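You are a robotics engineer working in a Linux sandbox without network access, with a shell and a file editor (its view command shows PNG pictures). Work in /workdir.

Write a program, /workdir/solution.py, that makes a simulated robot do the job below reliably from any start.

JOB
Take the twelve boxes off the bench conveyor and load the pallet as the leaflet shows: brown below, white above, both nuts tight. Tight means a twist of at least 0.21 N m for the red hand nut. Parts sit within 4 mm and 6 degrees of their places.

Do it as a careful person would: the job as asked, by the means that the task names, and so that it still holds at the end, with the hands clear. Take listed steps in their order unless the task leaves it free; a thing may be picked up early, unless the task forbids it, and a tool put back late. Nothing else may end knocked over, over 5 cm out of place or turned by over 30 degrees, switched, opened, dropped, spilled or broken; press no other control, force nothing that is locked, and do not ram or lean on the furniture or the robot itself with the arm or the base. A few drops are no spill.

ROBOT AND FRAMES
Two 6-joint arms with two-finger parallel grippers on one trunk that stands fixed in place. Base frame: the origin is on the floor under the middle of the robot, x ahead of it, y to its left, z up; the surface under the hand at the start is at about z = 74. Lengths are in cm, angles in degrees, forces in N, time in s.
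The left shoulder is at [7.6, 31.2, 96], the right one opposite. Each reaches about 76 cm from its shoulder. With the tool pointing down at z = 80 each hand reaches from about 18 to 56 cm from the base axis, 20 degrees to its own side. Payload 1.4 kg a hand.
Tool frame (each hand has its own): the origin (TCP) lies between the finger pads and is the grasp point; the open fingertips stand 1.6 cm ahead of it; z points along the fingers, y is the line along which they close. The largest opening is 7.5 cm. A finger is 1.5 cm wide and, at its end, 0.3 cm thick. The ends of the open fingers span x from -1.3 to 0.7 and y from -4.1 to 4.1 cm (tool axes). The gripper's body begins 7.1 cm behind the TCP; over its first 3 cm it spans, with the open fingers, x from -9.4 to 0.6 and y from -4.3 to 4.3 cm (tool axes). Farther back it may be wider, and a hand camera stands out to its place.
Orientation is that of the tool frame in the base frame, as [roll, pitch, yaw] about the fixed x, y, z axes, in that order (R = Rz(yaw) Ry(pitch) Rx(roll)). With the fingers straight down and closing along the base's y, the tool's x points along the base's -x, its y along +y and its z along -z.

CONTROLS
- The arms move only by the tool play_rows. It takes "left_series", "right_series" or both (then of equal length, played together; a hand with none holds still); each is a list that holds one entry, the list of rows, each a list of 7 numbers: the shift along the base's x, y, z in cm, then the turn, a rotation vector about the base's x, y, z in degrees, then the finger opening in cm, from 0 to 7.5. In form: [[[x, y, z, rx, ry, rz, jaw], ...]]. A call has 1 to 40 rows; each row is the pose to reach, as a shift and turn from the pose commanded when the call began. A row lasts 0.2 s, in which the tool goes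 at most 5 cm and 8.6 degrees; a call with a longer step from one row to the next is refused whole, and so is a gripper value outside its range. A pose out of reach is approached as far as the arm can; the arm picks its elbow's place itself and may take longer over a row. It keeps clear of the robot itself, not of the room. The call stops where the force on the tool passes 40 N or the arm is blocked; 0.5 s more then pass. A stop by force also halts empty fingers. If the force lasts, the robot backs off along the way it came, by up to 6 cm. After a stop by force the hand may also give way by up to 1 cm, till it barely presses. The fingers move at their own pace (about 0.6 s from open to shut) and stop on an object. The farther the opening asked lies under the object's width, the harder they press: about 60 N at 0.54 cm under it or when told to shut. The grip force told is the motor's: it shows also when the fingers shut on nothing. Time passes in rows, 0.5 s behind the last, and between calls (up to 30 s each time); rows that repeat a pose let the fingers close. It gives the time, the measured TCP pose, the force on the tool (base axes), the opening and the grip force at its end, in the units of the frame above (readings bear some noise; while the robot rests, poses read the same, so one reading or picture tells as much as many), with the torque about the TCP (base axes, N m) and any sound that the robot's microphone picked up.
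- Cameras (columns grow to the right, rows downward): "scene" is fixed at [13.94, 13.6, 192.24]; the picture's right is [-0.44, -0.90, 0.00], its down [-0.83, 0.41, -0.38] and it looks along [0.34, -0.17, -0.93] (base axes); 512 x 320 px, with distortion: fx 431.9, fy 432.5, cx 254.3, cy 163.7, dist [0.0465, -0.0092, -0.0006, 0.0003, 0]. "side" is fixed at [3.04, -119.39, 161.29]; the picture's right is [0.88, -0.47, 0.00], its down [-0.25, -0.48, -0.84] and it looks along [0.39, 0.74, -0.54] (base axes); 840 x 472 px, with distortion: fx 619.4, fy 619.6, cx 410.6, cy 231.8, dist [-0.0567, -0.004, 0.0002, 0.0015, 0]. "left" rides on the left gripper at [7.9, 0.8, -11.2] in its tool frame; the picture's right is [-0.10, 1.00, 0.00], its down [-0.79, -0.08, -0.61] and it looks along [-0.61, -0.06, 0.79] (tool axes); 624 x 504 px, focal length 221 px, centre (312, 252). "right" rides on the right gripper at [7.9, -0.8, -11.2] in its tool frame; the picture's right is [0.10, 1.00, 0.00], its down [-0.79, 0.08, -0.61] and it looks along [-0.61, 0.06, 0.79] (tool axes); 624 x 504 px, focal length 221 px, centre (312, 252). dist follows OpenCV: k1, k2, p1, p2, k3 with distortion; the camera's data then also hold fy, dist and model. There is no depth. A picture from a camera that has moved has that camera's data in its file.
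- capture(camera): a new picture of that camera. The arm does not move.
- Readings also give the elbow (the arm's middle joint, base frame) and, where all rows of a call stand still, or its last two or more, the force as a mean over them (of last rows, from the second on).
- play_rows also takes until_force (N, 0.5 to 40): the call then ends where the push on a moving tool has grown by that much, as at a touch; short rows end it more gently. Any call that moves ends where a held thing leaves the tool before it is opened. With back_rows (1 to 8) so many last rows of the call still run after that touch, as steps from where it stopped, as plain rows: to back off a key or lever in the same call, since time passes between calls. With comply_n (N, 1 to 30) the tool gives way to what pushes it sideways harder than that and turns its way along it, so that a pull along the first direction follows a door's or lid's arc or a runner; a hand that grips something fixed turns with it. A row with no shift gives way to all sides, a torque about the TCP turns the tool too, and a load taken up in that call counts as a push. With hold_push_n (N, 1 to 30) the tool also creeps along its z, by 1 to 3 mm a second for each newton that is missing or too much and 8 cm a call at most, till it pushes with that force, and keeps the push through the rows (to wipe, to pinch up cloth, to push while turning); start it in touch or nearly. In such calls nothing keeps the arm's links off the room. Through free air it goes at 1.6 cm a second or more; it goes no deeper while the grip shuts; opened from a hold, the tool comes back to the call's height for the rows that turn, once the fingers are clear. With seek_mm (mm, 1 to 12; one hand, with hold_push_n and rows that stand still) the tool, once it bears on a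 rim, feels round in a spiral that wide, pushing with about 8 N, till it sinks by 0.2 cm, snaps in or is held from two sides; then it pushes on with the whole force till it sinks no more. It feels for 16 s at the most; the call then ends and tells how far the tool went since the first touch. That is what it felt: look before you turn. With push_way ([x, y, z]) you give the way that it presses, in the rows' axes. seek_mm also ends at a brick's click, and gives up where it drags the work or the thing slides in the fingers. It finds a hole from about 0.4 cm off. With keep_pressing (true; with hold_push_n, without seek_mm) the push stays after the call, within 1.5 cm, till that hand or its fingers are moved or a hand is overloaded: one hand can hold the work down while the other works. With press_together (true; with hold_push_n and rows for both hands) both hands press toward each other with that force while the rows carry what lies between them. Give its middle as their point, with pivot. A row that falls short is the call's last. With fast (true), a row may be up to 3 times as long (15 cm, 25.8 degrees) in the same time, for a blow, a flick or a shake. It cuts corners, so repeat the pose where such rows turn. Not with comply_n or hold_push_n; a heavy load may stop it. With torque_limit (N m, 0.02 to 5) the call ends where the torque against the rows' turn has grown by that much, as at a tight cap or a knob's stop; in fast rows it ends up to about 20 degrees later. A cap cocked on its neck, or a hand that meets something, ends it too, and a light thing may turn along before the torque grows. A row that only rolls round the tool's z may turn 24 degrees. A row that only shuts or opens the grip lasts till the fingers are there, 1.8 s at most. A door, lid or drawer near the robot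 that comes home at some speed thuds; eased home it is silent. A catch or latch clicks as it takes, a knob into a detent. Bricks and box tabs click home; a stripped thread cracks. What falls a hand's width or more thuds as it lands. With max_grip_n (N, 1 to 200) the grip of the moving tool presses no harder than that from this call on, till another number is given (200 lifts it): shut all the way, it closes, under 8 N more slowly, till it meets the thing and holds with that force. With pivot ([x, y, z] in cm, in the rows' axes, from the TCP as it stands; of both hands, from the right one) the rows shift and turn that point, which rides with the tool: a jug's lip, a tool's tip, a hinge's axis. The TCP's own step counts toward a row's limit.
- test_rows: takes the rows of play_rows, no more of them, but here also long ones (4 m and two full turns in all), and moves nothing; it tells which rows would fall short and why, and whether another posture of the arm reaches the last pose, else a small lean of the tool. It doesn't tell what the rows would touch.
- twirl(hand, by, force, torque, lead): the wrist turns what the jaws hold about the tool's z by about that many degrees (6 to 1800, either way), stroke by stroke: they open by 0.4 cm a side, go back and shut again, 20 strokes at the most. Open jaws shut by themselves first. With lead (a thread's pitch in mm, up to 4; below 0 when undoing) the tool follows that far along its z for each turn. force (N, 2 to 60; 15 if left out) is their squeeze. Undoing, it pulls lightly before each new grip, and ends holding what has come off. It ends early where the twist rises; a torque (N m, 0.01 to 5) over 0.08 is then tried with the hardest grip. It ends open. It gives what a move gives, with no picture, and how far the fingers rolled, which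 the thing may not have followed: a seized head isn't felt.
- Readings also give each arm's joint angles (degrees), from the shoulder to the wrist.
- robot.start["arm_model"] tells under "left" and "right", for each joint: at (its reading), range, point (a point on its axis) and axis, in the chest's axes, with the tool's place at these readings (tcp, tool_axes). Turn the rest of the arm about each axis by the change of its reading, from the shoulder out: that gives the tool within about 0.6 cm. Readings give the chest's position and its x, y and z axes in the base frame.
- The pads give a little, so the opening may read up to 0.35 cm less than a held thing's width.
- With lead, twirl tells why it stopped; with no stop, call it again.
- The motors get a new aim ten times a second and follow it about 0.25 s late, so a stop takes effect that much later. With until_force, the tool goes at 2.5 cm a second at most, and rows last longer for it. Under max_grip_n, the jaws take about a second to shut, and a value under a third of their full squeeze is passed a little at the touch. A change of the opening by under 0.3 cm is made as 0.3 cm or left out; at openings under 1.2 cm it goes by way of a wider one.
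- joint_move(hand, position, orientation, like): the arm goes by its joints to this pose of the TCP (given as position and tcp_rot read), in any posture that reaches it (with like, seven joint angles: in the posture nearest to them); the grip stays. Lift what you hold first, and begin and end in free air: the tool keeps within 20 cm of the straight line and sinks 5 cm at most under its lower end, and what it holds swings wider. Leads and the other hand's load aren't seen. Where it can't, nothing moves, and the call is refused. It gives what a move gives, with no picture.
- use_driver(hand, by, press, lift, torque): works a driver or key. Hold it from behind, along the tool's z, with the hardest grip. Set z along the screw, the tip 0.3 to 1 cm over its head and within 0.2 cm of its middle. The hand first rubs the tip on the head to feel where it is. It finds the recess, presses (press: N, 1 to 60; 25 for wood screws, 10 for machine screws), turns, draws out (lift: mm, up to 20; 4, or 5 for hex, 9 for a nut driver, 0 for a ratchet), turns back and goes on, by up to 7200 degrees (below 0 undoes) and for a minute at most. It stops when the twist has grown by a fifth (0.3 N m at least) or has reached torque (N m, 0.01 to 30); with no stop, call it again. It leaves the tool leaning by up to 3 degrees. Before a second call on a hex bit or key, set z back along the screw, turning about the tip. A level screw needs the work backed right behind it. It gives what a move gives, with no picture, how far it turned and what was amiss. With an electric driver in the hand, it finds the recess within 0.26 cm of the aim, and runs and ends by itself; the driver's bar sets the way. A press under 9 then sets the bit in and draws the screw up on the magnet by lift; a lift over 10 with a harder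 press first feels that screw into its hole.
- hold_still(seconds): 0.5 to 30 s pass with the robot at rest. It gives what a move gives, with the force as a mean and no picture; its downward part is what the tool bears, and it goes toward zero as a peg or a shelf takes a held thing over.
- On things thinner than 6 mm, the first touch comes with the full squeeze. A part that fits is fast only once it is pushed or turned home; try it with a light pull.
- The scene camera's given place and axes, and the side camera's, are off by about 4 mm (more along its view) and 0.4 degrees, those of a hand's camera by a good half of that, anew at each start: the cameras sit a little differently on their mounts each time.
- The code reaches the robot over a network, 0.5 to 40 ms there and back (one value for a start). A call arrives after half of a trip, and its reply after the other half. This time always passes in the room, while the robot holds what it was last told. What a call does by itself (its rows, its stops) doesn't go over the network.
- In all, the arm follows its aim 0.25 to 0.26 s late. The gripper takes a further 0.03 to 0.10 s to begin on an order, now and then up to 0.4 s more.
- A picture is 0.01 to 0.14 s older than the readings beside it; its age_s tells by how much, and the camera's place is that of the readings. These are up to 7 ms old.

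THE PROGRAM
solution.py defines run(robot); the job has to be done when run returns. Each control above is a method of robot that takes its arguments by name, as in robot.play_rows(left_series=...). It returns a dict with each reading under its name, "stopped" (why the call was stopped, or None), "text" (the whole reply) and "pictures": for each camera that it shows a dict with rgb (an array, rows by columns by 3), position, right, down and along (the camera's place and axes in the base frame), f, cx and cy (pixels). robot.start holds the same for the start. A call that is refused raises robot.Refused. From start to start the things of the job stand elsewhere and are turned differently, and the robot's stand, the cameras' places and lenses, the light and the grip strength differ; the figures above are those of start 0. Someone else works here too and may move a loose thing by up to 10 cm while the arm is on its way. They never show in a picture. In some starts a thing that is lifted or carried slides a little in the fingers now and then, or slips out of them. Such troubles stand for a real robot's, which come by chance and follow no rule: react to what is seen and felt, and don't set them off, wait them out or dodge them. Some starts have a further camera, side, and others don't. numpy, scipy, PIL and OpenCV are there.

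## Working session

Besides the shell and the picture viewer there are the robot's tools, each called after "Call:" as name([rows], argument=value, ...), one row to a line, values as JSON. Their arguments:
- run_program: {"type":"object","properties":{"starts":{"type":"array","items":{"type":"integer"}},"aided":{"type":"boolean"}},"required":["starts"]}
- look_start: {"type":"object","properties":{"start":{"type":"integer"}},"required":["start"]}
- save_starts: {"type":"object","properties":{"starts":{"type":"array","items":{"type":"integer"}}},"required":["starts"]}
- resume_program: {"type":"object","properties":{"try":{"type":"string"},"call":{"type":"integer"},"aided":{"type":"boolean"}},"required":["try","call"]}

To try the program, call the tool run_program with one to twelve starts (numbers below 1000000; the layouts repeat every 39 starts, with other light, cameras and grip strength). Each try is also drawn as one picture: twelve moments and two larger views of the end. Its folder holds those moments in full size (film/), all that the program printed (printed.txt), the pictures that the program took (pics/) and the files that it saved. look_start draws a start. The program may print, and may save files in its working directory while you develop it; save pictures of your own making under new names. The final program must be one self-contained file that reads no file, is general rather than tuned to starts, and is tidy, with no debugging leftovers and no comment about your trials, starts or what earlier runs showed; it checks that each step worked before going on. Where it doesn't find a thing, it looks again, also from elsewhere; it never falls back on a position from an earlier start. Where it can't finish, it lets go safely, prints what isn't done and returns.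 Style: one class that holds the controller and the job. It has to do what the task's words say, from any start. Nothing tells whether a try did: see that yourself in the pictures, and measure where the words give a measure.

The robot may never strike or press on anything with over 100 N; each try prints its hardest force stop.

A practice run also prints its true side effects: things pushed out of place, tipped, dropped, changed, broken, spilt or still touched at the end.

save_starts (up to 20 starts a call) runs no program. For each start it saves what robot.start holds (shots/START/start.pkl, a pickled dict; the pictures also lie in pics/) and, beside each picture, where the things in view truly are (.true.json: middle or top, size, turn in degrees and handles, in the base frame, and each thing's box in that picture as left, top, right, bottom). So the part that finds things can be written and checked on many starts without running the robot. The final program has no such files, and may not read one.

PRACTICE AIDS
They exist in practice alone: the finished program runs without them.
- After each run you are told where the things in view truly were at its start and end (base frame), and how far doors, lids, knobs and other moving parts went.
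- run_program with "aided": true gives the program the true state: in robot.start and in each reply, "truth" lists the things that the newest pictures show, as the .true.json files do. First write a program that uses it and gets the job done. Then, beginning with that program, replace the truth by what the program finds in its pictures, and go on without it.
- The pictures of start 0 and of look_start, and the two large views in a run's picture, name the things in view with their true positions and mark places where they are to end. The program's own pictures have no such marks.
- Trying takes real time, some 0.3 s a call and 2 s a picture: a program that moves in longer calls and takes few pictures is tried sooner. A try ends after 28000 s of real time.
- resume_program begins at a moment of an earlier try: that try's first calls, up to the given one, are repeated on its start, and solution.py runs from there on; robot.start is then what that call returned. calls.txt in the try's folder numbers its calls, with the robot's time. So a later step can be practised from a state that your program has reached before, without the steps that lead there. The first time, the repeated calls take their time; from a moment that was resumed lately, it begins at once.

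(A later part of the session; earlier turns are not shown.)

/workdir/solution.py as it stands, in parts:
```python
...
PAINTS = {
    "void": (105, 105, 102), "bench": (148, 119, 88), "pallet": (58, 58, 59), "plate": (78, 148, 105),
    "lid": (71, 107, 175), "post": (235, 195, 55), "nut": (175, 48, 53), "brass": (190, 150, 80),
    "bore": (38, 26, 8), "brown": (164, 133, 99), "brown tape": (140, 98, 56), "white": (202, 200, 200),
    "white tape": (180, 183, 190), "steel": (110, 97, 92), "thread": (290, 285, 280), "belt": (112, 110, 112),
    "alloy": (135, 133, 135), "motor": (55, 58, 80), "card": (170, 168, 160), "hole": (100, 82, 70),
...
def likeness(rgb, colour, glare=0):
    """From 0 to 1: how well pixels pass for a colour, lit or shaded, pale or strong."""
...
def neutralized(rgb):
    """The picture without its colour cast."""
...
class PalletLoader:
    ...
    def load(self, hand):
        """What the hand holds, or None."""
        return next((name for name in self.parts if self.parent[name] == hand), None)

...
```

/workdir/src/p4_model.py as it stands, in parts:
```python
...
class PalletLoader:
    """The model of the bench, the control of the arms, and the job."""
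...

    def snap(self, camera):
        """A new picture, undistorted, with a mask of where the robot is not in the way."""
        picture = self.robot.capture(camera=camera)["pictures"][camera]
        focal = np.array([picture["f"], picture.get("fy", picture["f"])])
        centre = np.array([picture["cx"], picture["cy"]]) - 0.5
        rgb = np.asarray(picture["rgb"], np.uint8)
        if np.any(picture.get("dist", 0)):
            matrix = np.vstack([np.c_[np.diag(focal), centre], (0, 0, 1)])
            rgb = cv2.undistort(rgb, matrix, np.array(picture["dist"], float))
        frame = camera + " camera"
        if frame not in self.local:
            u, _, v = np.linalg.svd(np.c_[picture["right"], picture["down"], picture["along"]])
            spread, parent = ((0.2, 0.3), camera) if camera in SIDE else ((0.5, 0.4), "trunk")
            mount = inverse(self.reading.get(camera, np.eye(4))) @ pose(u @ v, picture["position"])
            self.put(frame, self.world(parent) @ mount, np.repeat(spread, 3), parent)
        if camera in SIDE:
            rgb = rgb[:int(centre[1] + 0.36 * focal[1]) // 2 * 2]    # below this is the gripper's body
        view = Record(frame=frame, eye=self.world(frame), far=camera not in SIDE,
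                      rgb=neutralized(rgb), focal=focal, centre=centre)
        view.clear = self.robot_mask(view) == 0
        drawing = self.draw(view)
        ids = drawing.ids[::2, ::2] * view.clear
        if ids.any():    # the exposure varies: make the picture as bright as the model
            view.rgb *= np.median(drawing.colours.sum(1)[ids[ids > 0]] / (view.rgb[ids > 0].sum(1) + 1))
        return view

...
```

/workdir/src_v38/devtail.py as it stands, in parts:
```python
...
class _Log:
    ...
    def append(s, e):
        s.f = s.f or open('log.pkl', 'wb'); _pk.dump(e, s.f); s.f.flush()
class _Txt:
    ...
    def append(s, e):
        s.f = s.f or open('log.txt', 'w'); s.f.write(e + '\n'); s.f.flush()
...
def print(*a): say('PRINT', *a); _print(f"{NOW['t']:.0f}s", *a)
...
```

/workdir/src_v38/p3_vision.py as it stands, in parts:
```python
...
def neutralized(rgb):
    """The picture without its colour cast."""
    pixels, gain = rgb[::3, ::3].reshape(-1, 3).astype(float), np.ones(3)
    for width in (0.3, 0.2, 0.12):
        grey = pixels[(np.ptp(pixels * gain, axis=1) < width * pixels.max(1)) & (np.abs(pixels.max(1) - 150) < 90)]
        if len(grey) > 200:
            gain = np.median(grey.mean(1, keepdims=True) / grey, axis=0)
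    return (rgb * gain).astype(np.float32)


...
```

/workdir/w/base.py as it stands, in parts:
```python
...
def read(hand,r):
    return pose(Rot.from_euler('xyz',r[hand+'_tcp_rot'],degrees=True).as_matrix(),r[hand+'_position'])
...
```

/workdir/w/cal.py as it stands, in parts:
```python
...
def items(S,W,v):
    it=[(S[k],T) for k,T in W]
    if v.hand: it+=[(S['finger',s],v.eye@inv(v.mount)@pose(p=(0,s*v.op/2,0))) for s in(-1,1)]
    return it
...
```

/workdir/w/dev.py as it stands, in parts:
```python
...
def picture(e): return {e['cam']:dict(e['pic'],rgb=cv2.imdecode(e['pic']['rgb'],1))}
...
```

```bash
cd /workdir; cat > w/t90.py <<'E'
import sys,glob,cv2,json,numpy as np
sys.path.insert(0,'/workdir')
import solution as S
np.set_printoptions(precision=2,suppress=True,linewidth=200)
for d in sorted(glob.glob('/workdir/runs/040_*')):
    for f in sorted(glob.glob(d+'/pics/*_right.png')+glob.glob(d+'/pics/*_left.png')):
        rgb=cv2.imread(f)[:330,:,::-1]
        r,g,b=np.moveaxis(rgb[::2,::2].astype(int),2,0)
        m=(g>r+30)&(g>b+8)
        if m.mean()<0.3: continue
        n=S.neutralized(rgb)[::2,::2]; raw=rgb[::2,::2][m].mean(0); c=n[m].mean(0)
        P=np.array(S.PAINTS['plate'],float); c2=c*P.sum()/c.sum()
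        print(d[-3:],f.split('/')[-1],f'share {m.mean():.2f}','raw',raw.round(),'gain',c/raw,'scaled',c2.round(),'likeness %.2f'%S.likeness(c2,P))
E
python w/t90.py
```

```text
158 285_right.png share 0.35 raw [ 89. 175. 126.] gain [1.07 1.   0.94] scaled [ 81. 149. 101.] likeness 0.93
158 290_right.png share 0.41 raw [ 92. 177. 129.] gain [1.07 1.   0.94] scaled [ 82. 148. 101.] likeness 0.94
158 292_right.png share 0.41 raw [ 76. 153. 109.] gain [1.04 1.   0.97] scaled [ 77. 150. 104.] likeness 0.99
158 324_right.png share 0.35 raw [ 87. 171. 124.] gain [1.07 1.   0.94] scaled [ 81. 149. 101.] likeness 0.93
158 330_right.png share 0.41 raw [ 91. 177. 129.] gain [1.07 1.   0.94] scaled [ 82. 148. 101.] likeness 0.94
158 332_right.png share 0.41 raw [ 80. 160. 114.] gain [1.04 1.   0.97] scaled [ 78. 150. 104.] likeness 0.99
158 339_right.png share 0.36 raw [ 77. 154. 110.] gain [1.04 1.   0.97] scaled [ 78. 150. 103.] likeness 0.99
158 369_right.png share 0.30 raw [ 75. 156. 110.] gain [1.04 1.   0.97] scaled [ 76. 151. 103.] likeness 0.99
160 153_right.png share 0.35 raw [ 57. 110.  74.] gain [1.02 1.01 0.97] scaled [ 80. 152.  99.] likeness 0.87
160 156_right.png share 0.34 raw [50. 99. 66.] gain [0.98 1.   1.02] scaled [ 75. 152. 103.] likeness 0.99
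163 238_right.png share 0.33 raw [ 68. 132.  92.] gain [1.05 0.99 0.96] scaled [ 81. 149. 100.] likeness 0.91
163 243_right.png share 0.40 raw [ 78. 149. 103.] gain [1.05 0.99 0.96] scaled [ 82. 149. 100.] likeness 0.89
163 245_right.png share 0.40 raw [ 59. 116.  78.] gain [1.01 0.99 1.  ] scaled [ 79. 151. 102.] likeness 0.96
163 254_right.png share 0.35 raw [ 61. 120.  81.] gain [1.01 0.99 1.  ] scaled [ 77. 151. 103.] likeness 0.98
166 212_right.png share 0.31 raw [ 63. 121.  83.] gain [1.03 1.   0.97] scaled [ 81. 150. 100.] likeness 0.90
166 217_right.png share 0.36 raw [ 63. 121.  83.] gain [1.03 1.   0.97] scaled [ 81. 151. 100.] likeness 0.90
166 219_right.png share 0.34 raw [ 50. 101.  68.] gain [0.99 1.   1.01] scaled [ 75. 152. 104.] likeness 1.00
169 264_right.png share 0.41 raw [ 52. 113.  83.] gain [0.86 0.97 1.24] scaled [ 57. 142. 132.] likeness 0.04
169 275_right.png share 0.41 raw [38. 86. 63.] gain [1.11 0.99 0.92] scaled [ 76. 153. 103.] likeness 0.99
169 280_right.png share 0.51 raw [41. 92. 67.] gain [1.11 0.99 0.92] scaled [ 76. 152. 103.] likeness 0.99
169 282_right.png share 0.51 raw [42. 92. 68.] gain [1.1  0.99 0.93] scaled [ 76. 151. 104.] likeness 1.00
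169 289_right.png share 0.42 raw [41. 92. 67.] gain [1.1  0.99 0.93] scaled [ 75. 152. 104.] likeness 1.00
169 313_right.png share 0.37 raw [38. 86. 62.] gain [1.1  0.99 0.92] scaled [ 74. 154. 103.] likeness 0.99
169 328_right.png share 0.37 raw [39. 89. 64.] gain [1.1  0.99 0.92] scaled [ 75. 153. 103.] likeness 0.99
169 333_right.png share 0.41 raw [ 46. 101.  74.] gain [1.1  0.99 0.93] scaled [ 76. 151. 104.] likeness 1.00
169 335_right.png share 0.39 raw [42. 92. 67.] gain [1.1  0.99 0.93] scaled [ 75. 152. 104.] likeness 1.00
169 342_right.png share 0.36 raw [39. 88. 63.] gain [1.1  0.99 0.93] scaled [ 74. 153. 103.] likeness 0.99
170 305_right.png share 0.33 raw [ 57. 108.  74.] gain [1.01 1.01 0.97] scaled [ 80. 151.  99.] likeness 0.89
170 311_right.png share 0.38 raw [ 56. 107.  73.] gain [1.01 1.01 0.97] scaled [ 80. 152.  99.] likeness 0.87
170 313_right.png share 0.37 raw [ 57. 107.  72.] gain [0.98 1.02 1.  ] scaled [ 78. 152. 101.] likeness 0.96
172 299_right.png share 0.36 raw [ 74. 156. 119.] gain [0.88 0.96 1.22] scaled [ 60. 137. 134.] likeness 0.04
172 309_right.png share 0.46 raw [ 63. 132. 101.] gain [0.93 0.97 1.11] scaled [ 65. 141. 124.] likeness 0.23
172 326_right.png share 0.33 raw [ 77. 159. 122.] gain [0.88 0.96 1.22] scaled [ 60. 137. 134.] likeness 0.04
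172 341_right.png share 0.32 raw [ 75. 156. 119.] gain [0.87 0.96 1.23] scaled [ 60. 137. 134.] likeness 0.03
172 351_right.png share 0.33 raw [ 74. 154. 118.] gain [0.88 0.96 1.21] scaled [ 61. 138. 133.] likeness 0.05
172 363_right.png share 0.45 raw [ 60. 126.  97.] gain [0.94 0.97 1.11] scaled [ 66. 141. 124.] likeness 0.23
172 377_right.png share 0.32 raw [ 78. 161. 124.] gain [0.88 0.96 1.22] scaled [ 61. 137. 134.] likeness 0.04
172 389_right.png share 0.33 raw [ 71. 148. 113.] gain [0.87 0.96 1.23] scaled [ 60. 137. 134.] likeness 0.03
172 401_right.png share 0.36 raw [ 76. 153. 119.] gain [0.89 0.96 1.21] scaled [ 62. 137. 133.] likeness 0.05
172 413_right.png share 0.45 raw [ 59. 123.  95.] gain [0.93 0.97 1.11] scaled [ 65. 142. 124.] likeness 0.22
172 424_right.png share 0.31 raw [ 78. 164. 124.] gain [0.89 0.96 1.21] scaled [ 60. 138. 132.] likeness 0.05
172 435_right.png share 0.33 raw [ 69. 146. 111.] gain [0.88 0.96 1.23] scaled [ 60. 137. 134.] likeness 0.04
181 203_right.png share 0.39 raw [ 66. 120.  83.] gain [1.   1.02 0.98] scaled [ 81. 150. 100.] likeness 0.90
181 209_right.png share 0.47 raw [ 61. 114.  78.] gain [1.   1.02 0.98] scaled [ 80. 151. 100.] likeness 0.90
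181 211_right.png share 0.49 raw [ 59. 112.  76.] gain [0.96 1.01 1.03] scaled [ 76. 151. 104.] likeness 1.00
181 219_right.png share 0.37 raw [ 62. 115.  78.] gain [0.96 1.02 1.03] scaled [ 76. 151. 104.] likeness 1.00
189 217_right.png share 0.32 raw [ 80. 160. 110.] gain [1.06 0.99 0.96] scaled [ 81. 150. 100.] likeness 0.90
189 222_right.png share 0.39 raw [ 78. 155. 107.] gain [1.06 0.99 0.96] scaled [ 81. 150. 100.] likeness 0.91
189 224_right.png share 0.39 raw [ 70. 142.  97.] gain [0.99 0.98 1.03] scaled [ 74. 149. 107.] likeness 0.97
195 256_right.png share 0.37 raw [ 87. 158. 108.] gain [1.03 0.99 0.98] scaled [ 84. 147. 100.] likeness 0.88
195 262_right.png share 0.40 raw [ 82. 144. 100.] gain [1.03 0.99 0.98] scaled [ 86. 145. 100.] likeness 0.88
195 264_right.png share 0.41 raw [ 80. 143.  99.] gain [1.   0.99 1.  ] scaled [ 83. 146. 102.] likeness 0.96
```

```bash
cd /workdir; nproc; cat > w/t91.py <<'E'
import sys,glob,cv2,numpy as np,pickle
from multiprocessing import Pool
cv2.setNumThreads(1)
np.set_printoptions(precision=2,suppress=True,linewidth=200)
def cast(rgb):
    pixels, gain = rgb[::3, ::3].reshape(-1, 3).astype(float), np.ones(3)
    for width in (0.3, 0.2, 0.12):
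        grey = pixels[(np.ptp(pixels * gain, axis=1) < width * pixels.max(1)) & (np.abs(pixels.max(1) - 150) < 90)]
        if len(grey) > 200:
            gain = np.median(grey.mean(1, keepdims=True) / grey, axis=0)
    return gain
def job(a):
    d,c=a
    fs=[f for f in sorted(glob.glob(f'{d}/pics/*_{c}.png'),key=lambda f:int(f.split('/')[-1].split('_')[0])) if '/000_' not in f]
    return d,c,[int(f.split('/')[-1].split('_')[0]) for f in fs],np.array([cast(cv2.imread(f)[:330,:,::-1]) for f in fs])
if __name__=='__main__':
    ds=sorted(glob.glob('/workdir/runs/040_*')+glob.glob('/workdir/runs/038_*'))
    with Pool() as p: R=p.map(job,[(d,c) for d in ds for c in ('left','right','scene')])
    pickle.dump(R,open('/workdir/w/casts.pkl','wb'))
    for d,c,n,G in R:
        if not len(G): continue
        M=np.median(G,0); run=np.array([np.median(G[:k+1],0) for k in range(len(G))])
        dev=np.abs(G-run).max(1); out=dev>0.1; new=np.where(out[:,None],run,G)
        e0,e1=np.abs(G-M).max(1),np.abs(new-M).max(1)
        print(d[-12:],c,len(G),M,'p90 %.2f'%np.percentile(e0,90),'bad before',(e0>.1).sum(),'after',(e1>.1).sum(),'worse',(e1>e0+.01).sum(),'changed',[n[k] for k in np.flatnonzero(out)])
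E
timeout 60 python w/t91.py
```

```text
2
038_start120 left 56 [1.   1.   0.99] p90 0.02 bad before 0 after 0 worse 0 changed []
038_start120 right 71 [0.99 1.01 1.  ] p90 0.02 bad before 0 after 0 worse 0 changed []
038_start120 scene 6 [0.99 1.   1.01] p90 0.00 bad before 0 after 0 worse 0 changed []
038_start122 left 53 [1.   0.99 1.02] p90 0.02 bad before 0 after 0 worse 0 changed []
038_start122 right 80 [0.99 0.98 1.03] p90 0.02 bad before 0 after 0 worse 0 changed []
038_start122 scene 9 [0.99 0.98 1.04] p90 0.00 bad before 0 after 0 worse 0 changed []
038_start128 left 62 [1.02 1.   0.99] p90 0.02 bad before 0 after 0 worse 0 changed []
038_start128 right 66 [1.04 0.99 0.97] p90 0.02 bad before 0 after 0 worse 0 changed []
038_start128 scene 6 [1.03 1.01 0.97] p90 0.00 bad before 0 after 0 worse 0 changed []
038_start129 left 64 [0.98 1.   1.02] p90 0.02 bad before 0 after 0 worse 0 changed []
038_start129 right 63 [0.95 1.   1.06] p90 0.02 bad before 0 after 0 worse 0 changed []
038_start129 scene 6 [0.99 1.   1.02] p90 0.00 bad before 0 after 0 worse 0 changed []
038_start136 left 41 [0.93 1.   1.08] p90 0.01 bad before 0 after 0 worse 0 changed []
038_start136 right 110 [0.97 1.   1.04] p90 0.03 bad before 0 after 0 worse 0 changed []
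038_start136 scene 8 [0.99 0.99 1.02] p90 0.00 bad before 0 after 0 worse 0 changed []
038_start138 left 44 [0.96 1.   1.05] p90 0.01 bad before 0 after 0 worse 0 changed []
038_start138 right 101 [0.98 1.01 1.02] p90 0.02 bad before 0 after 0 worse 0 changed []
038_start138 scene 7 [1.03 0.99 0.99] p90 0.00 bad before 0 after 0 worse 0 changed []
038_start143 left 57 [0.98 0.98 1.04] p90 0.02 bad before 0 after 0 worse 0 changed []
038_start143 right 80 [0.99 0.98 1.03] p90 0.02 bad before 0 after 0 worse 0 changed []
038_start143 scene 8 [0.96 0.96 1.09] p90 0.00 bad before 0 after 0 worse 0 changed []
038_start149 left 38 [0.99 0.99 1.02] p90 0.02 bad before 0 after 0 worse 0 changed []
038_start149 right 73 [1.01 1.   1.  ] p90 0.02 bad before 0 after 0 worse 0 changed []
038_start149 scene 4 [0.99 1.   1.02] p90 0.00 bad before 0 after 0 worse 0 changed []
038_start151 left 40 [0.93 1.   1.08] p90 0.02 bad before 0 after 0 worse 0 changed []
038_start151 right 94 [0.92 1.   1.1 ] p90 0.03 bad before 0 after 0 worse 0 changed []
038_start151 scene 6 [0.94 1.   1.06] p90 0.00 bad before 0 after 0 worse 0 changed []
038_start153 left 23 [0.97 1.01 1.03] p90 0.02 bad before 0 after 0 worse 0 changed []
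038_start153 right 88 [0.95 1.   1.06] p90 0.03 bad before 0 after 0 worse 0 changed []
038_start153 scene 3 [0.98 1.   1.02] p90 0.00 bad before 0 after 0 worse 0 changed []
038_start155 left 39 [1.   0.99 1.01] p90 0.02 bad before 0 after 0 worse 0 changed []
038_start155 right 105 [0.96 0.99 1.05] p90 0.02 bad before 0 after 0 worse 0 changed []
038_start155 scene 8 [0.99 0.98 1.03] p90 0.00 bad before 0 after 0 worse 0 changed []
038_start156 left 82 [1.06 0.98 0.96] p90 0.02 bad before 2 after 0 worse 0 changed [341, 353]
038_start156 right 360 [0.99 0.99 1.02] p90 0.02 bad before 0 after 0 worse 0 changed []
038_start156 scene 128 [1.05 0.98 0.97] p90 0.00 bad before 0 after 0 worse 0 changed []
040_start158 left 50 [1.   1.01 0.99] p90 0.01 bad before 0 after 0 worse 0 changed []
040_start158 right 107 [1.05 1.   0.96] p90 0.02 bad before 0 after 0 worse 0 changed []
040_start158 scene 9 [1.02 1.   0.98] p90 0.00 bad before 0 after 0 worse 0 changed []
040_start160 left 28 [0.97 1.   1.03] p90 0.02 bad before 0 after 0 worse 0 changed []
040_start160 right 88 [0.98 1.   1.01] p90 0.02 bad before 0 after 0 worse 0 changed []
040_start160 scene 6 [0.99 1.   1.02] p90 0.00 bad before 0 after 0 worse 0 changed []
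040_start163 left 51 [1.04 0.99 0.98] p90 0.01 bad before 0 after 0 worse 0 changed []
040_start163 right 94 [1.02 0.99 0.99] p90 0.02 bad before 0 after 0 worse 0 changed []
040_start163 scene 11 [1.04 0.99 0.97] p90 0.00 bad before 0 after 0 worse 0 changed []
040_start166 left 38 [1.   1.   1.01] p90 0.02 bad before 0 after 0 worse 0 changed []
040_start166 right 88 [1. 1. 1.] p90 0.02 bad before 0 after 0 worse 0 changed []
040_start166 scene 5 [0.99 1.01 1.01] p90 0.00 bad before 0 after 0 worse 0 changed []
040_start169 left 69 [0.98 1.01 1.01] p90 0.01 bad before 0 after 0 worse 0 changed []
040_start169 right 100 [1.1  0.99 0.93] p90 0.02 bad before 3 after 1 worse 0 changed [20, 164, 264]
040_start169 scene 18 [1.03 1.   0.97] p90 0.00 bad before 0 after 0 worse 0 changed []
040_start170 left 60 [1.02 1.01 0.97] p90 0.02 bad before 0 after 0 worse 0 changed []
040_start170 right 95 [0.98 1.01 1.01] p90 0.02 bad before 0 after 0 worse 0 changed []
040_start170 scene 9 [1.02 1.01 0.97] p90 0.00 bad before 0 after 0 worse 0 changed []
040_start172 left 21 [0.99 1.   1.01] p90 0.01 bad before 0 after 0 worse 0 changed []
040_start172 right 81 [1.13 0.97 0.92] p90 0.30 bad before 22 after 4 worse 2 changed [34, 41, 259, 288, 294, 299, 309, 317, 326, 332, 341, 351, 357, 363, 371, 377, 389, 395, 401, 413, 424, 435]
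040_start172 scene 18 [1.   0.99 1.02] p90 0.00 bad before 0 after 0 worse 0 changed []
040_start181 left 42 [0.98 1.01 1.01] p90 0.02 bad before 0 after 0 worse 0 changed []
040_start181 right 77 [0.96 1.01 1.03] p90 0.03 bad before 0 after 0 worse 0 changed []
040_start181 scene 4 [0.98 1.   1.02] p90 0.00 bad before 0 after 0 worse 0 changed []
040_start189 left 22 [0.99 0.98 1.03] p90 0.03 bad before 0 after 0 worse 0 changed []
040_start189 right 106 [1.   0.98 1.03] p90 0.03 bad before 0 after 0 worse 0 changed []
040_start189 scene 5 [1.   0.96 1.04] p90 0.00 bad before 0 after 0 worse 0 changed []
040_start195 left 61 [0.98 0.99 1.02] p90 0.02 bad before 0 after 0 worse 0 changed []
040_start195 right 72 [1.01 0.99 0.99] p90 0.02 bad before 0 after 0 worse 0 changed []
040_start195 scene 5 [1.05 0.98 0.98] p90 0.00 bad before 0 after 0 worse 0 changed []
```

```bash
cd /workdir; python - <<'E'
import glob,os,time,collections
g=collections.defaultdict(list)
for d in sorted(glob.glob('runs/*')): g[d.split('/')[1][:3]].append(d)
f=lambda t:time.strftime('%d %H:%M:%S',time.gmtime(t))
for k,ds in g.items():
    if int(k)<14: continue
    ts=[os.path.getmtime(p) for d in ds for p in glob.glob(d+'/*')]
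    n=[sum(1 for _ in open(d+'/calls.txt')) if os.path.exists(d+'/calls.txt') else 0 for d in ds]
    print(k,len(ds),f(min(ts)),f(max(ts)),[(d.split('start')[-1],x) for d,x in zip(ds,n)])
E
ls -l --time-style=full-iso solution_v3*.py | cut -c25-; for d in runs/040*; do echo $d $(stat -c %y $d/solution.py $d/calls.txt $d/film.png | cut -c12-19) $(tail -1 $d/calls.txt); done
```

```text
014 4 01 00:00:00 24 01:06:15 [('22', 153), ('36', 220), ('5', 80), ('9', 147)]
015 5 01 00:00:00 24 01:57:45 [('39', 422), ('42', 436), ('59', 284), ('65', 490), ('72', 216)]
016 4 01 00:00:00 24 02:32:21 [('10', 489), ('26', 222), ('4', 408), ('59', 556)]
017 1 01 00:00:00 24 02:51:54 [('4', 431)]
018 1 01 00:00:00 24 03:00:26 [('4', 522)]
019 1 01 00:00:00 24 03:08:33 [('4', 553)]
020 1 01 00:00:00 24 03:28:33 [('4', 349)]
021 1 01 00:00:00 24 03:31:00 [('4', 452)]
022 1 01 00:00:00 24 03:58:45 [('4', 722)]
023 6 01 00:00:00 24 04:55:10 [('11', 783), ('16', 359), ('26', 889), ('3', 343), ('46', 993), ('51', 1022)]
024 10 01 00:00:00 24 06:05:22 [('1', 666), ('13', 805), ('16', 713), ('17', 973), ('19', 924), ('24', 717), ('3', 444), ('38', 387), ('51', 775), ('7', 797)]
025 8 01 00:00:00 24 06:45:42 [('18', 213), ('21', 293), ('25', 437), ('27', 520), ('29', 204), ('30', 486), ('38', 547), ('8', 118)]
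026 10 01 00:00:00 24 07:46:16 [('14', 840), ('16', 742), ('17', 911), ('2', 217), ('26', 868), ('29', 754), ('3', 905), ('38', 501), ('51', 878), ('7', 806)]
027 8 01 00:00:00 24 09:00:33 [('18', 404), ('21', 328), ('25', 805), ('27', 289), ('29', 481), ('30', 486), ('38', 443), ('8', 517)]
028 10 01 00:00:00 24 10:03:00 [('41', 871), ('42', 787), ('46', 891), ('50', 779), ('53', 861), ('56', 803), ('58', 870), ('68', 808), ('77', 945), ('90', 870)]
029 8 01 00:00:00 24 11:24:55 [('40', 240), ('43', 402), ('44', 232), ('45', 246), ('47', 276), ('48', 255), ('49', 203), ('59', 340)]
030 1 01 00:00:00 24 12:11:47 [('41', 878)]
031 1 01 00:00:00 24 12:15:27 [('41', 886)]
032 12 01 00:00:00 24 13:22:26 [('100', 757), ('101', 780), ('104', 907), ('106', 673), ('109', 654), ('110', 734), ('111', 721), ('112', 808), ('113', 796), ('114', 541), ('115', 817), ('117', 876)]
033 3 01 00:00:00 24 13:59:17 [('40', 93), ('62', 89), ('75', 74)]
034 3 01 00:00:00 24 14:08:47 [('40', 117), ('62', 96), ('75', 81)]
035 12 01 00:00:00 24 15:28:31 [('114', 669), ('45', 702), ('52', 826), ('54', 761), ('55', 757), ('57', 829), ('59', 681), ('60', 647), ('64', 761), ('66', 685), ('69', 958), ('75', 641)]
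036 8 01 00:00:00 24 16:37:20 [('114', 627), ('46', 799), ('57', 719), ('59', 648), ('60', 862), ('66', 628), ('69', 716), ('77', 807)]
037 8 01 00:00:00 24 17:50:20 [('116', 824), ('41', 825), ('58', 842), ('60', 752), ('77', 863), ('85', 810), ('97', 844), ('99', 783)]
038 12 01 00:00:00 24 21:22:01 [('120', 782), ('122', 793), ('128', 782), ('129', 792), ('136', 866), ('138', 806), ('143', 862), ('149', 671), ('151', 779), ('153', 627), ('155', 826), ('156', 2083)]
039 2 01 00:00:00 24 21:41:48 [('122', 104), ('151', 140)]
040 10 01 00:00:00 24 22:45:55 [('158', 905), ('160', 682), ('163', 872), ('166', 759), ('169', 699), ('170', 939), ('172', 402), ('181', 731), ('189', 715), ('195', 797)]
 108358 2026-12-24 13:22:53.483488395 +0000 solution_v32.py
 111644 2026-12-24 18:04:42.022446846 +0000 solution_v38.py
 111978 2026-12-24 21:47:58.327233893 +0000 solution_v39.py
runs/040_start158 21:49:41 00:00:00 00:00:00 905 1657.5 s hold_still
runs/040_start160 21:50:21 00:00:00 00:00:00 682 1257.2 s joint_move
runs/040_start163 21:50:51 00:00:00 00:00:00 872 1628.5 s hold_still
runs/040_start166 21:50:51 00:00:00 00:00:00 759 1328.6 s hold_still
runs/040_start169 21:50:16 00:00:00 00:00:00 699 2157.7 s hold_still
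runs/040_start170 21:49:40 00:00:00 00:00:00 939 1677.9 s hold_still
runs/040_start172 21:49:38 00:00:00 00:00:00 402 1113.3 s hold_still
runs/040_start181 21:50:20 00:00:00 00:00:00 731 1266.0 s joint_move
runs/040_start189 21:49:41 00:00:00 00:00:00 715 1256.8 s hold_still
runs/040_start195 21:50:16 00:00:00 00:00:00 797 1387.0 s hold_still
```

```bash
cd /workdir; python - <<'E'
import glob,os,time,collections,pickle,numpy as np
np.set_printoptions(precision=2,suppress=True,linewidth=200)
g=collections.defaultdict(list)
for d in sorted(glob.glob('runs/*')): g[d.split('/')[1][:3]].append(d)
f=lambda t:time.strftime('%H:%M:%S',time.gmtime(t))
for k,ds in g.items():
    if int(k)<15: continue
    out=[]
    for d in ds:
        try:
            t0=os.path.getmtime(d+'/solution.py'); t1=os.path.getctime(d+'/calls.txt')
            out.append(f"{d.split('start')[-1]}:{sum(1 for _ in open(d+'/calls.txt'))}c/{(t1-t0)/60:.0f}m")
        except OSError as e: out.append('?')
    print(k,len(ds),' '.join(out))
for d,c,n,G in pickle.load(open('w/casts.pkl','rb')):
    if d[-3:] in('172','169') and c=='right': print(d,[(a,b.round(2).tolist()) for a,b in zip(n[:10],G)])
E
grep -n "neutralized" src/p[0-9]*.py; grep -n "self.misses = " -B6 -A4 src/p[0-9]*.py; cat src/build.sh; sed -n 1,30p w/dry.py
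```

```text
015 5 39:422c/16m 42:436c/16m 59:284c/14m 65:490c/25m 72:216c/8m
016 4 10:489c/22m 26:222c/9m 4:408c/18m 59:556c/26m
017 1 4:431c/18m
018 1 4:522c/7m
019 1 4:553c/7m
020 1 4:349c/16m
021 1 4:452c/2m
022 1 4:722c/15m
023 6 11:783c/37m 16:359c/16m 26:889c/42m 3:343c/16m 46:993c/45m 51:1022c/54m
024 10 1:666c/33m 13:805c/37m 16:713c/33m 17:973c/44m 19:924c/43m 24:717c/34m 3:444c/19m 38:387c/18m 51:775c/35m 7:797c/38m
025 8 18:213c/13m 21:293c/16m 25:437c/27m 27:520c/35m 29:204c/12m 30:486c/31m 38:547c/26m 8:118c/8m
026 10 14:840c/40m 16:742c/34m 17:911c/44m 2:217c/10m 26:868c/40m 29:754c/36m 3:905c/42m 38:501c/21m 51:878c/40m 7:806c/37m
027 8 18:404c/23m 21:328c/28m 25:805c/64m 27:289c/28m 29:481c/41m 30:486c/39m 38:443c/28m 8:517c/48m
028 10 41:871c/48m 42:787c/45m 46:891c/45m 50:779c/44m 53:861c/47m 56:803c/45m 58:870c/48m 68:808c/44m 77:945c/54m 90:870c/49m
029 8 40:240c/19m 43:402c/62m 44:232c/17m 45:246c/19m 47:276c/18m 48:255c/18m 49:203c/14m 59:340c/25m
030 1 41:878c/45m
031 1 41:886c/2m
032 12 100:757c/44m 101:780c/44m 104:907c/56m 106:673c/41m 109:654c/37m 110:734c/43m 111:721c/39m 112:808c/44m 113:796c/46m 114:541c/40m 115:817c/48m 117:876c/64m
033 3 40:93c/8m 62:89c/7m 75:74c/6m
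034 3 40:117c/8m 62:96c/8m 75:81c/6m
035 12 114:669c/42m 45:702c/43m 52:826c/48m 54:761c/43m 55:757c/46m 57:829c/50m 59:681c/42m 60:647c/46m 64:761c/43m 66:685c/38m 69:958c/62m 75:641c/38m
036 8 114:627c/38m 46:799c/46m 57:719c/44m 59:648c/40m 60:862c/53m 66:628c/37m 69:716c/43m 77:807c/48m
037 8 116:824c/51m 41:825c/50m 58:842c/53m 60:752c/45m 77:863c/51m 85:810c/51m 97:844c/51m 99:783c/50m
038 12 120:782c/52m 122:793c/56m 128:782c/54m 129:792c/54m 136:866c/60m 138:806c/59m 143:862c/57m 149:671c/45m 151:779c/51m 153:627c/46m 155:826c/55m 156:2083c/194m
039 2 122:104c/7m 151:140c/8m
040 10 158:905c/52m 160:682c/39m 163:872c/48m 166:759c/41m 169:699c/56m 170:939c/55m 172:402c/32m 181:731c/39m 189:715c/41m 195:797c/42m
/workdir/runs/040_start169 [(18, [1.1, 0.98, 0.93]), (20, [0.86, 0.97, 1.23]), (27, [1.12, 0.99, 0.92]), (31, [1.12, 0.98, 0.92]), (34, [1.12, 0.98, 0.92]), (40, [1.12, 0.98, 0.92]), (43, [1.13, 0.98, 0.91]), (47, [1.13, 0.98, 0.91]), (50, [1.12, 0.98, 0.92]), (55, [1.12, 0.98, 0.92])]
/workdir/runs/040_start172 [(17, [0.87, 0.96, 1.23]), (31, [0.87, 0.96, 1.23]), (34, [1.13, 0.97, 0.93]), (41, [1.15, 0.97, 0.91]), (45, [1.15, 0.97, 0.91]), (48, [1.14, 0.97, 0.92]), (53, [1.14, 0.97, 0.92]), (56, [1.16, 0.99, 0.89]), (60, [1.15, 0.99, 0.89]), (63, [1.14, 0.97, 0.92])]
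src/p3_vision.py:19:def neutralized(rgb):
src/p4_model.py:235:                      rgb=neutralized(rgb), focal=focal, centre=centre)
src/p4_model.py-82-        self.taken_from = None              # where the last part was picked up
src/p4_model.py-83-        self.taken_at = None                # and the tool's pose there
src/p4_model.py-84-        self.backdrop = None                # the first scene picture, blank where loose parts stood
src/p4_model.py-85-        self.balked = []                    # tool poses at which something went wrong
src/p4_model.py-86-        self.doubtful = []                  # parts that may no longer be where the model has them
src/p4_model.py-87-        self.handled = Counter()            # how often a hand has gone for each part
src/p4_model.py:88:        self.misses = Counter()             # how often each part was not recognized where it was expected
src/p4_model.py-89-        self.put("trunk", np.eye(4), (2, 2, 0.4, 0.6, 0.6, 1))    # the model takes the bench to be level
src/p4_model.py-90-        for hand in SIDE:
src/p4_model.py-91-            self.put(hand + " base", np.eye(4), (4, 4, 2, 0.25, 0.9, 0.25), "trunk")
src/p4_model.py-92-            self.parent[hand] = hand + " base"
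#!/bin/sh
# build.sh [experiment.py]: dev build; build.sh final: clean build
cd /workdir/src
if [ "$1" = final ]; then cat p[0-9]*.py | grep -v '# DEV$' > ../solution.py; else cat p[0-9]*.py devtail.py ${1:-x_all.py} > ../solution.py; fi
python -c "import ast;ast.parse(open('/workdir/solution.py').read())" && wc -l ../solution.py
# plan the whole job for layouts without the robot
from dev import *
W=pickle.load(open('/workdir/w/worlds.pkl','rb'));st0=pickle.load(open('/workdir/shots/0/start.pkl','rb'))
class Stop(Exception): pass
class Dry(PalletLoader):
    def carry_out(L,m):
        if np.isinf(m.cost): raise RuntimeError('inf')
        L.out.append(f"{m.name[0]}{m.name[-1]}{'' if m.seat.parent else '~'}{m.hand[0].upper()}{m.cost:.0f}");L.put(m.name,L.world(m.seat.parent)@m.seat.local,.1,m.seat.parent);L.moves.append(m)
    def examine(L,*a): pass
    def come_over(L,*a): raise Stop
    def haul(L,holds,costs,width,motion):
        try: super().haul(holds,costs,width,motion)
        except Stop: L.local['pallet']=moved(L.local['pallet'],motion)
def world(s):
    L=Dry(Still(st0));L.out=[];L.moves=[]
    def say(*a):
        if a[0]=='HAUL': L.out.append(f"H{a[1][0].upper()}{a[2][0]:.0f}:{a[4]:.0f}")
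        if a[0]=='STROKE': L.out.append(f"S{a[2][0].upper()}{a[3]:.0f}/{(a[4]-1)*7.5:.0f}/t{np.degrees(np.arccos(-a[5][2])):.0f}")
    S.say=say
    for n in sorted(W[s],key=lambda n:n!='rack'): L.put(n,W[s][n][0],.1,W[s][n][1])
    L.home=L.world('pallet');return L
def go(L,steps):
    for st in steps:
        try: st[1](*st[2:])
        except Stop: pass
        except RuntimeError as e: L.out.append('FAIL '+str(e));break
if __name__=='__main__':
    for s in map(int,sys.argv[1:]):
        L=world(s);t=time.time();go(L,L.steps()[1:-1]);print(s,*L.out,f'({time.time()-t:.0f}s)',flush=True)
```

```bash
cd /workdir; python - <<'E'
def sub(f,a,b):
    s=open(f).read(); assert s.count(a)==1,(f,a,s.count(a)); open(f,'w').write(s.replace(a,b))
sub('src/p3_vision.py','''def neutralized(rgb):
    """The picture without its colour cast."""''','''def white_balance(rgb):
    """The gains that take the colour cast out of a picture."""''')
sub('src/p3_vision.py','''    return (rgb * gain).astype(np.float32)
''','''    return gain
''')
sub('src/p4_model.py','rgb=neutralized(rgb),','rgb=self.neutralized(camera, rgb),')
sub('src/p4_model.py','''    def snap(self, camera):
''','''    def neutralized(self, camera, rgb):
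        """A picture without its colour cast. Pale wood can pass for grey, so odd gains give way to the usual ones."""
        gain, history = white_balance(rgb), self.gains.setdefault(camera, [])
        history.append(gain)
        usual = np.median(history, axis=0)
        odd = len(history) > 6 and np.abs(gain - usual).max() > 0.1
        return (rgb * (usual if odd else gain)).astype(np.float32)

    def snap(self, camera):
''')
sub('src/p4_model.py','''        self.balked = []   ''','''        self.gains = {}                     # for each camera, the white balance of its pictures so far
        self.balked = []   ''')
E
cd src && ./build.sh final && cd .. && python w/lint.py; diff solution_v39.py solution.py; awk 'length>120' solution.py | wc -l
cat > w/t92.py <<'E'
import sys,glob,cv2,pickle,numpy as np
from multiprocessing import Pool
sys.path.insert(0,'/workdir'); cv2.setNumThreads(1)
import solution as N, solution_v39 as O
class Still:
    class Refused(Exception): pass
    def __init__(s,start): s.start=start
    def capture(s,camera): return dict(pictures=s.start['pictures'])
st=pickle.load(open('/workdir/shots/0/start.pkl','rb'))
def job(d):
    L=N.PalletLoader(Still(st)); total=changed=0; plate=[]
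    for f in sorted(glob.glob(d+'/pics/*.png'),key=lambda f:int(f.split('/')[-1].split('_')[0])):
        if '/000_' in f: continue
        cam=f.split('_')[-1][:-4]; rgb=np.ascontiguousarray(cv2.imread(f)[:330,:,::-1])
        a,b=O.neutralized(rgb),L.neutralized(cam,rgb); total+=1
        if not np.array_equal(a,b):
            changed+=1
            r,g,bl=np.moveaxis(rgb.astype(int),2,0); m=(g>r+30)&(g>bl+8); P=np.array(N.PAINTS['plate'],float)
            if m.mean()>0.3: plate.append('%.2f>%.2f'%tuple(N.likeness(c*P.sum()/c.sum(),P) for c in (a[m].mean(0),b[m].mean(0))))
    return f'{d[-3:]}: {changed} of {total} pictures changed; plate colour match {plate}'
if __name__=='__main__':
    A,B=N.PalletLoader(Still(st)),O.PalletLoader(Still(st))
    print('snap identical:',all(np.array_equal(A.snap(c).rgb,B.snap(c).rgb) for c in ['scene','left','right']*8))
    with Pool(2) as p: print(*p.map(job,sorted(glob.glob('/workdir/runs/040_*'))),sep='\n')
E
timeout 200 python w/t92.py
```

```text
1963 ../solution.py
unused def __init__
unused var grips self
355,356c355,356
< def neutralized(rgb):
<     """The picture without its colour cast."""
---
> def white_balance(rgb):
>     """The gains that take the colour cast out of a picture."""
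362c362
<     return (rgb * gain).astype(np.float32)
---
>     return gain
675a676
>         self.gains = {}                     # for each camera, the white balance of its pictures so far
807a809,816
>     def neutralized(self, camera, rgb):
>         """A picture without its colour cast. Pale wood can pass for grey, so odd gains give way to the usual ones."""
>         gain, history = white_balance(rgb), self.gains.setdefault(camera, [])
>         history.append(gain)
>         usual = np.median(history, axis=0)
>         odd = len(history) > 6 and np.abs(gain - usual).max() > 0.1
>         return (rgb * (usual if odd else gain)).astype(np.float32)
> 
826c835
<                       rgb=neutralized(rgb), focal=focal, centre=centre)
---
>                       rgb=self.neutralized(camera, rgb), focal=focal, centre=centre)
0
snap identical: True
158: 0 of 166 pictures changed; plate colour match []
160: 0 of 122 pictures changed; plate colour match []
163: 0 of 156 pictures changed; plate colour match []
166: 0 of 131 pictures changed; plate colour match []
169: 2 of 187 pictures changed; plate colour match ['0.04>0.99']
170: 0 of 164 pictures changed; plate colour match []
172: 20 of 120 pictures changed; plate colour match ['0.04>1.00', '0.23>1.00', '0.04>1.00', '0.03>1.00', '0.05>1.00', '0.23>1.00', '0.04>1.00', '0.03>1.00', '0.05>1.00', '0.22>1.00', '0.05>1.00', '0.04>1.00']
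181: 0 of 123 pictures changed; plate colour match []
189: 0 of 133 pictures changed; plate colour match []
195: 0 of 138 pictures changed; plate colour match []
```

```bash
cd /workdir; cp solution.py solution_v40.py; grep -n "self\.gains\|def gains\|neutralized\|white_balance" solution.py; grep -n "def remembered" -A10 solution.py; grep -nE "open\(|pickle|imwrite|imread|\btruth\b|# DEV" solution.py | cut -c1-140; grep -n "^class \|^def run" solution.py; tail -32 solution.py | cut -c1-130
```

```text
355:def white_balance(rgb):
676:        self.gains = {}                     # for each camera, the white balance of its pictures so far
809:    def neutralized(self, camera, rgb):
811:        gain, history = white_balance(rgb), self.gains.setdefault(camera, [])
835:                      rgb=self.neutralized(camera, rgb), focal=focal, centre=centre)
988:    def remembered(self):
989-        return [part.copy() for part in (self.parts, self.parent, self.local, self.error, self.slot, self.covariance)]
990-
991-    def recall(self, memory):
992-        self.parts, self.parent, self.local, self.error, self.slot, self.covariance = [part.copy() for part in memory]
993-
994-    def judge(self, views, name):
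995-        """Correct the model by some pictures. Tells how well a part fits those that show it, and their support."""
996-        fits, support = [], 0
997-        for view in views:
998-            verdict = self.track(view)
660:class PalletLoader:
1961:def run(robot):
            except (RuntimeError, ValueError, self.robot.Refused) as trouble:
                print("Trouble:", trouble)
                self.balked += [self.world(hand) for hand in SIDE if not self.parked(hand)]
        return False

    def steps(self):
        return [("survey the bench", self.survey),
                ("bring the pallet within reach", self.draw_up_pallet),
                ("load the brown boxes", self.stow, BOXES[:6], "pallet", POCKETS, DECK, POCKET_DEPTH),
                ("lay the plate on", self.stow, ["plate"], "pallet", [(0, 0)], PLATE_LEVEL, ROD_TOP - PLATE_LEVEL),
                ("load the white boxes", self.stow, BOXES[6:], "plate", POCKETS, SIZE["plate"][2], POCKET_DEPTH),
                ("set the corner posts", self.stow, POSTS, "pallet", SOCKETS, DECK, SOCKET_DEPTH),
                ("lay the lid on", self.stow, ["lid"], "pallet", [(0, 0)], LID_LEVEL, ROD_TOP - LID_LEVEL),
                ("put the nuts on", self.stow, NUTS, "pallet", RODS, NUT_LEVEL + THREAD_RUN, NUT[2] - THREAD_RUN),
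                ("tighten the first nut", self.tighten, RODS[0]),
                ("tighten the second nut", self.tighten, RODS[1]),
                ("put the pallet back", self.push_back_pallet),
                ("clear the hands", self.stand_clear)]

    def work(self, steps):
        while steps and self.persist(*steps[0][1:]):
            del steps[0]
        if steps:
            print("Not done:", "; ".join(step[0] for step in steps))
            for _ in range(3):
                with suppress(RuntimeError, ValueError, self.robot.Refused):
                    self.stand_clear()


def run(robot):
    loader = PalletLoader(robot)
    loader.work(loader.steps())
```

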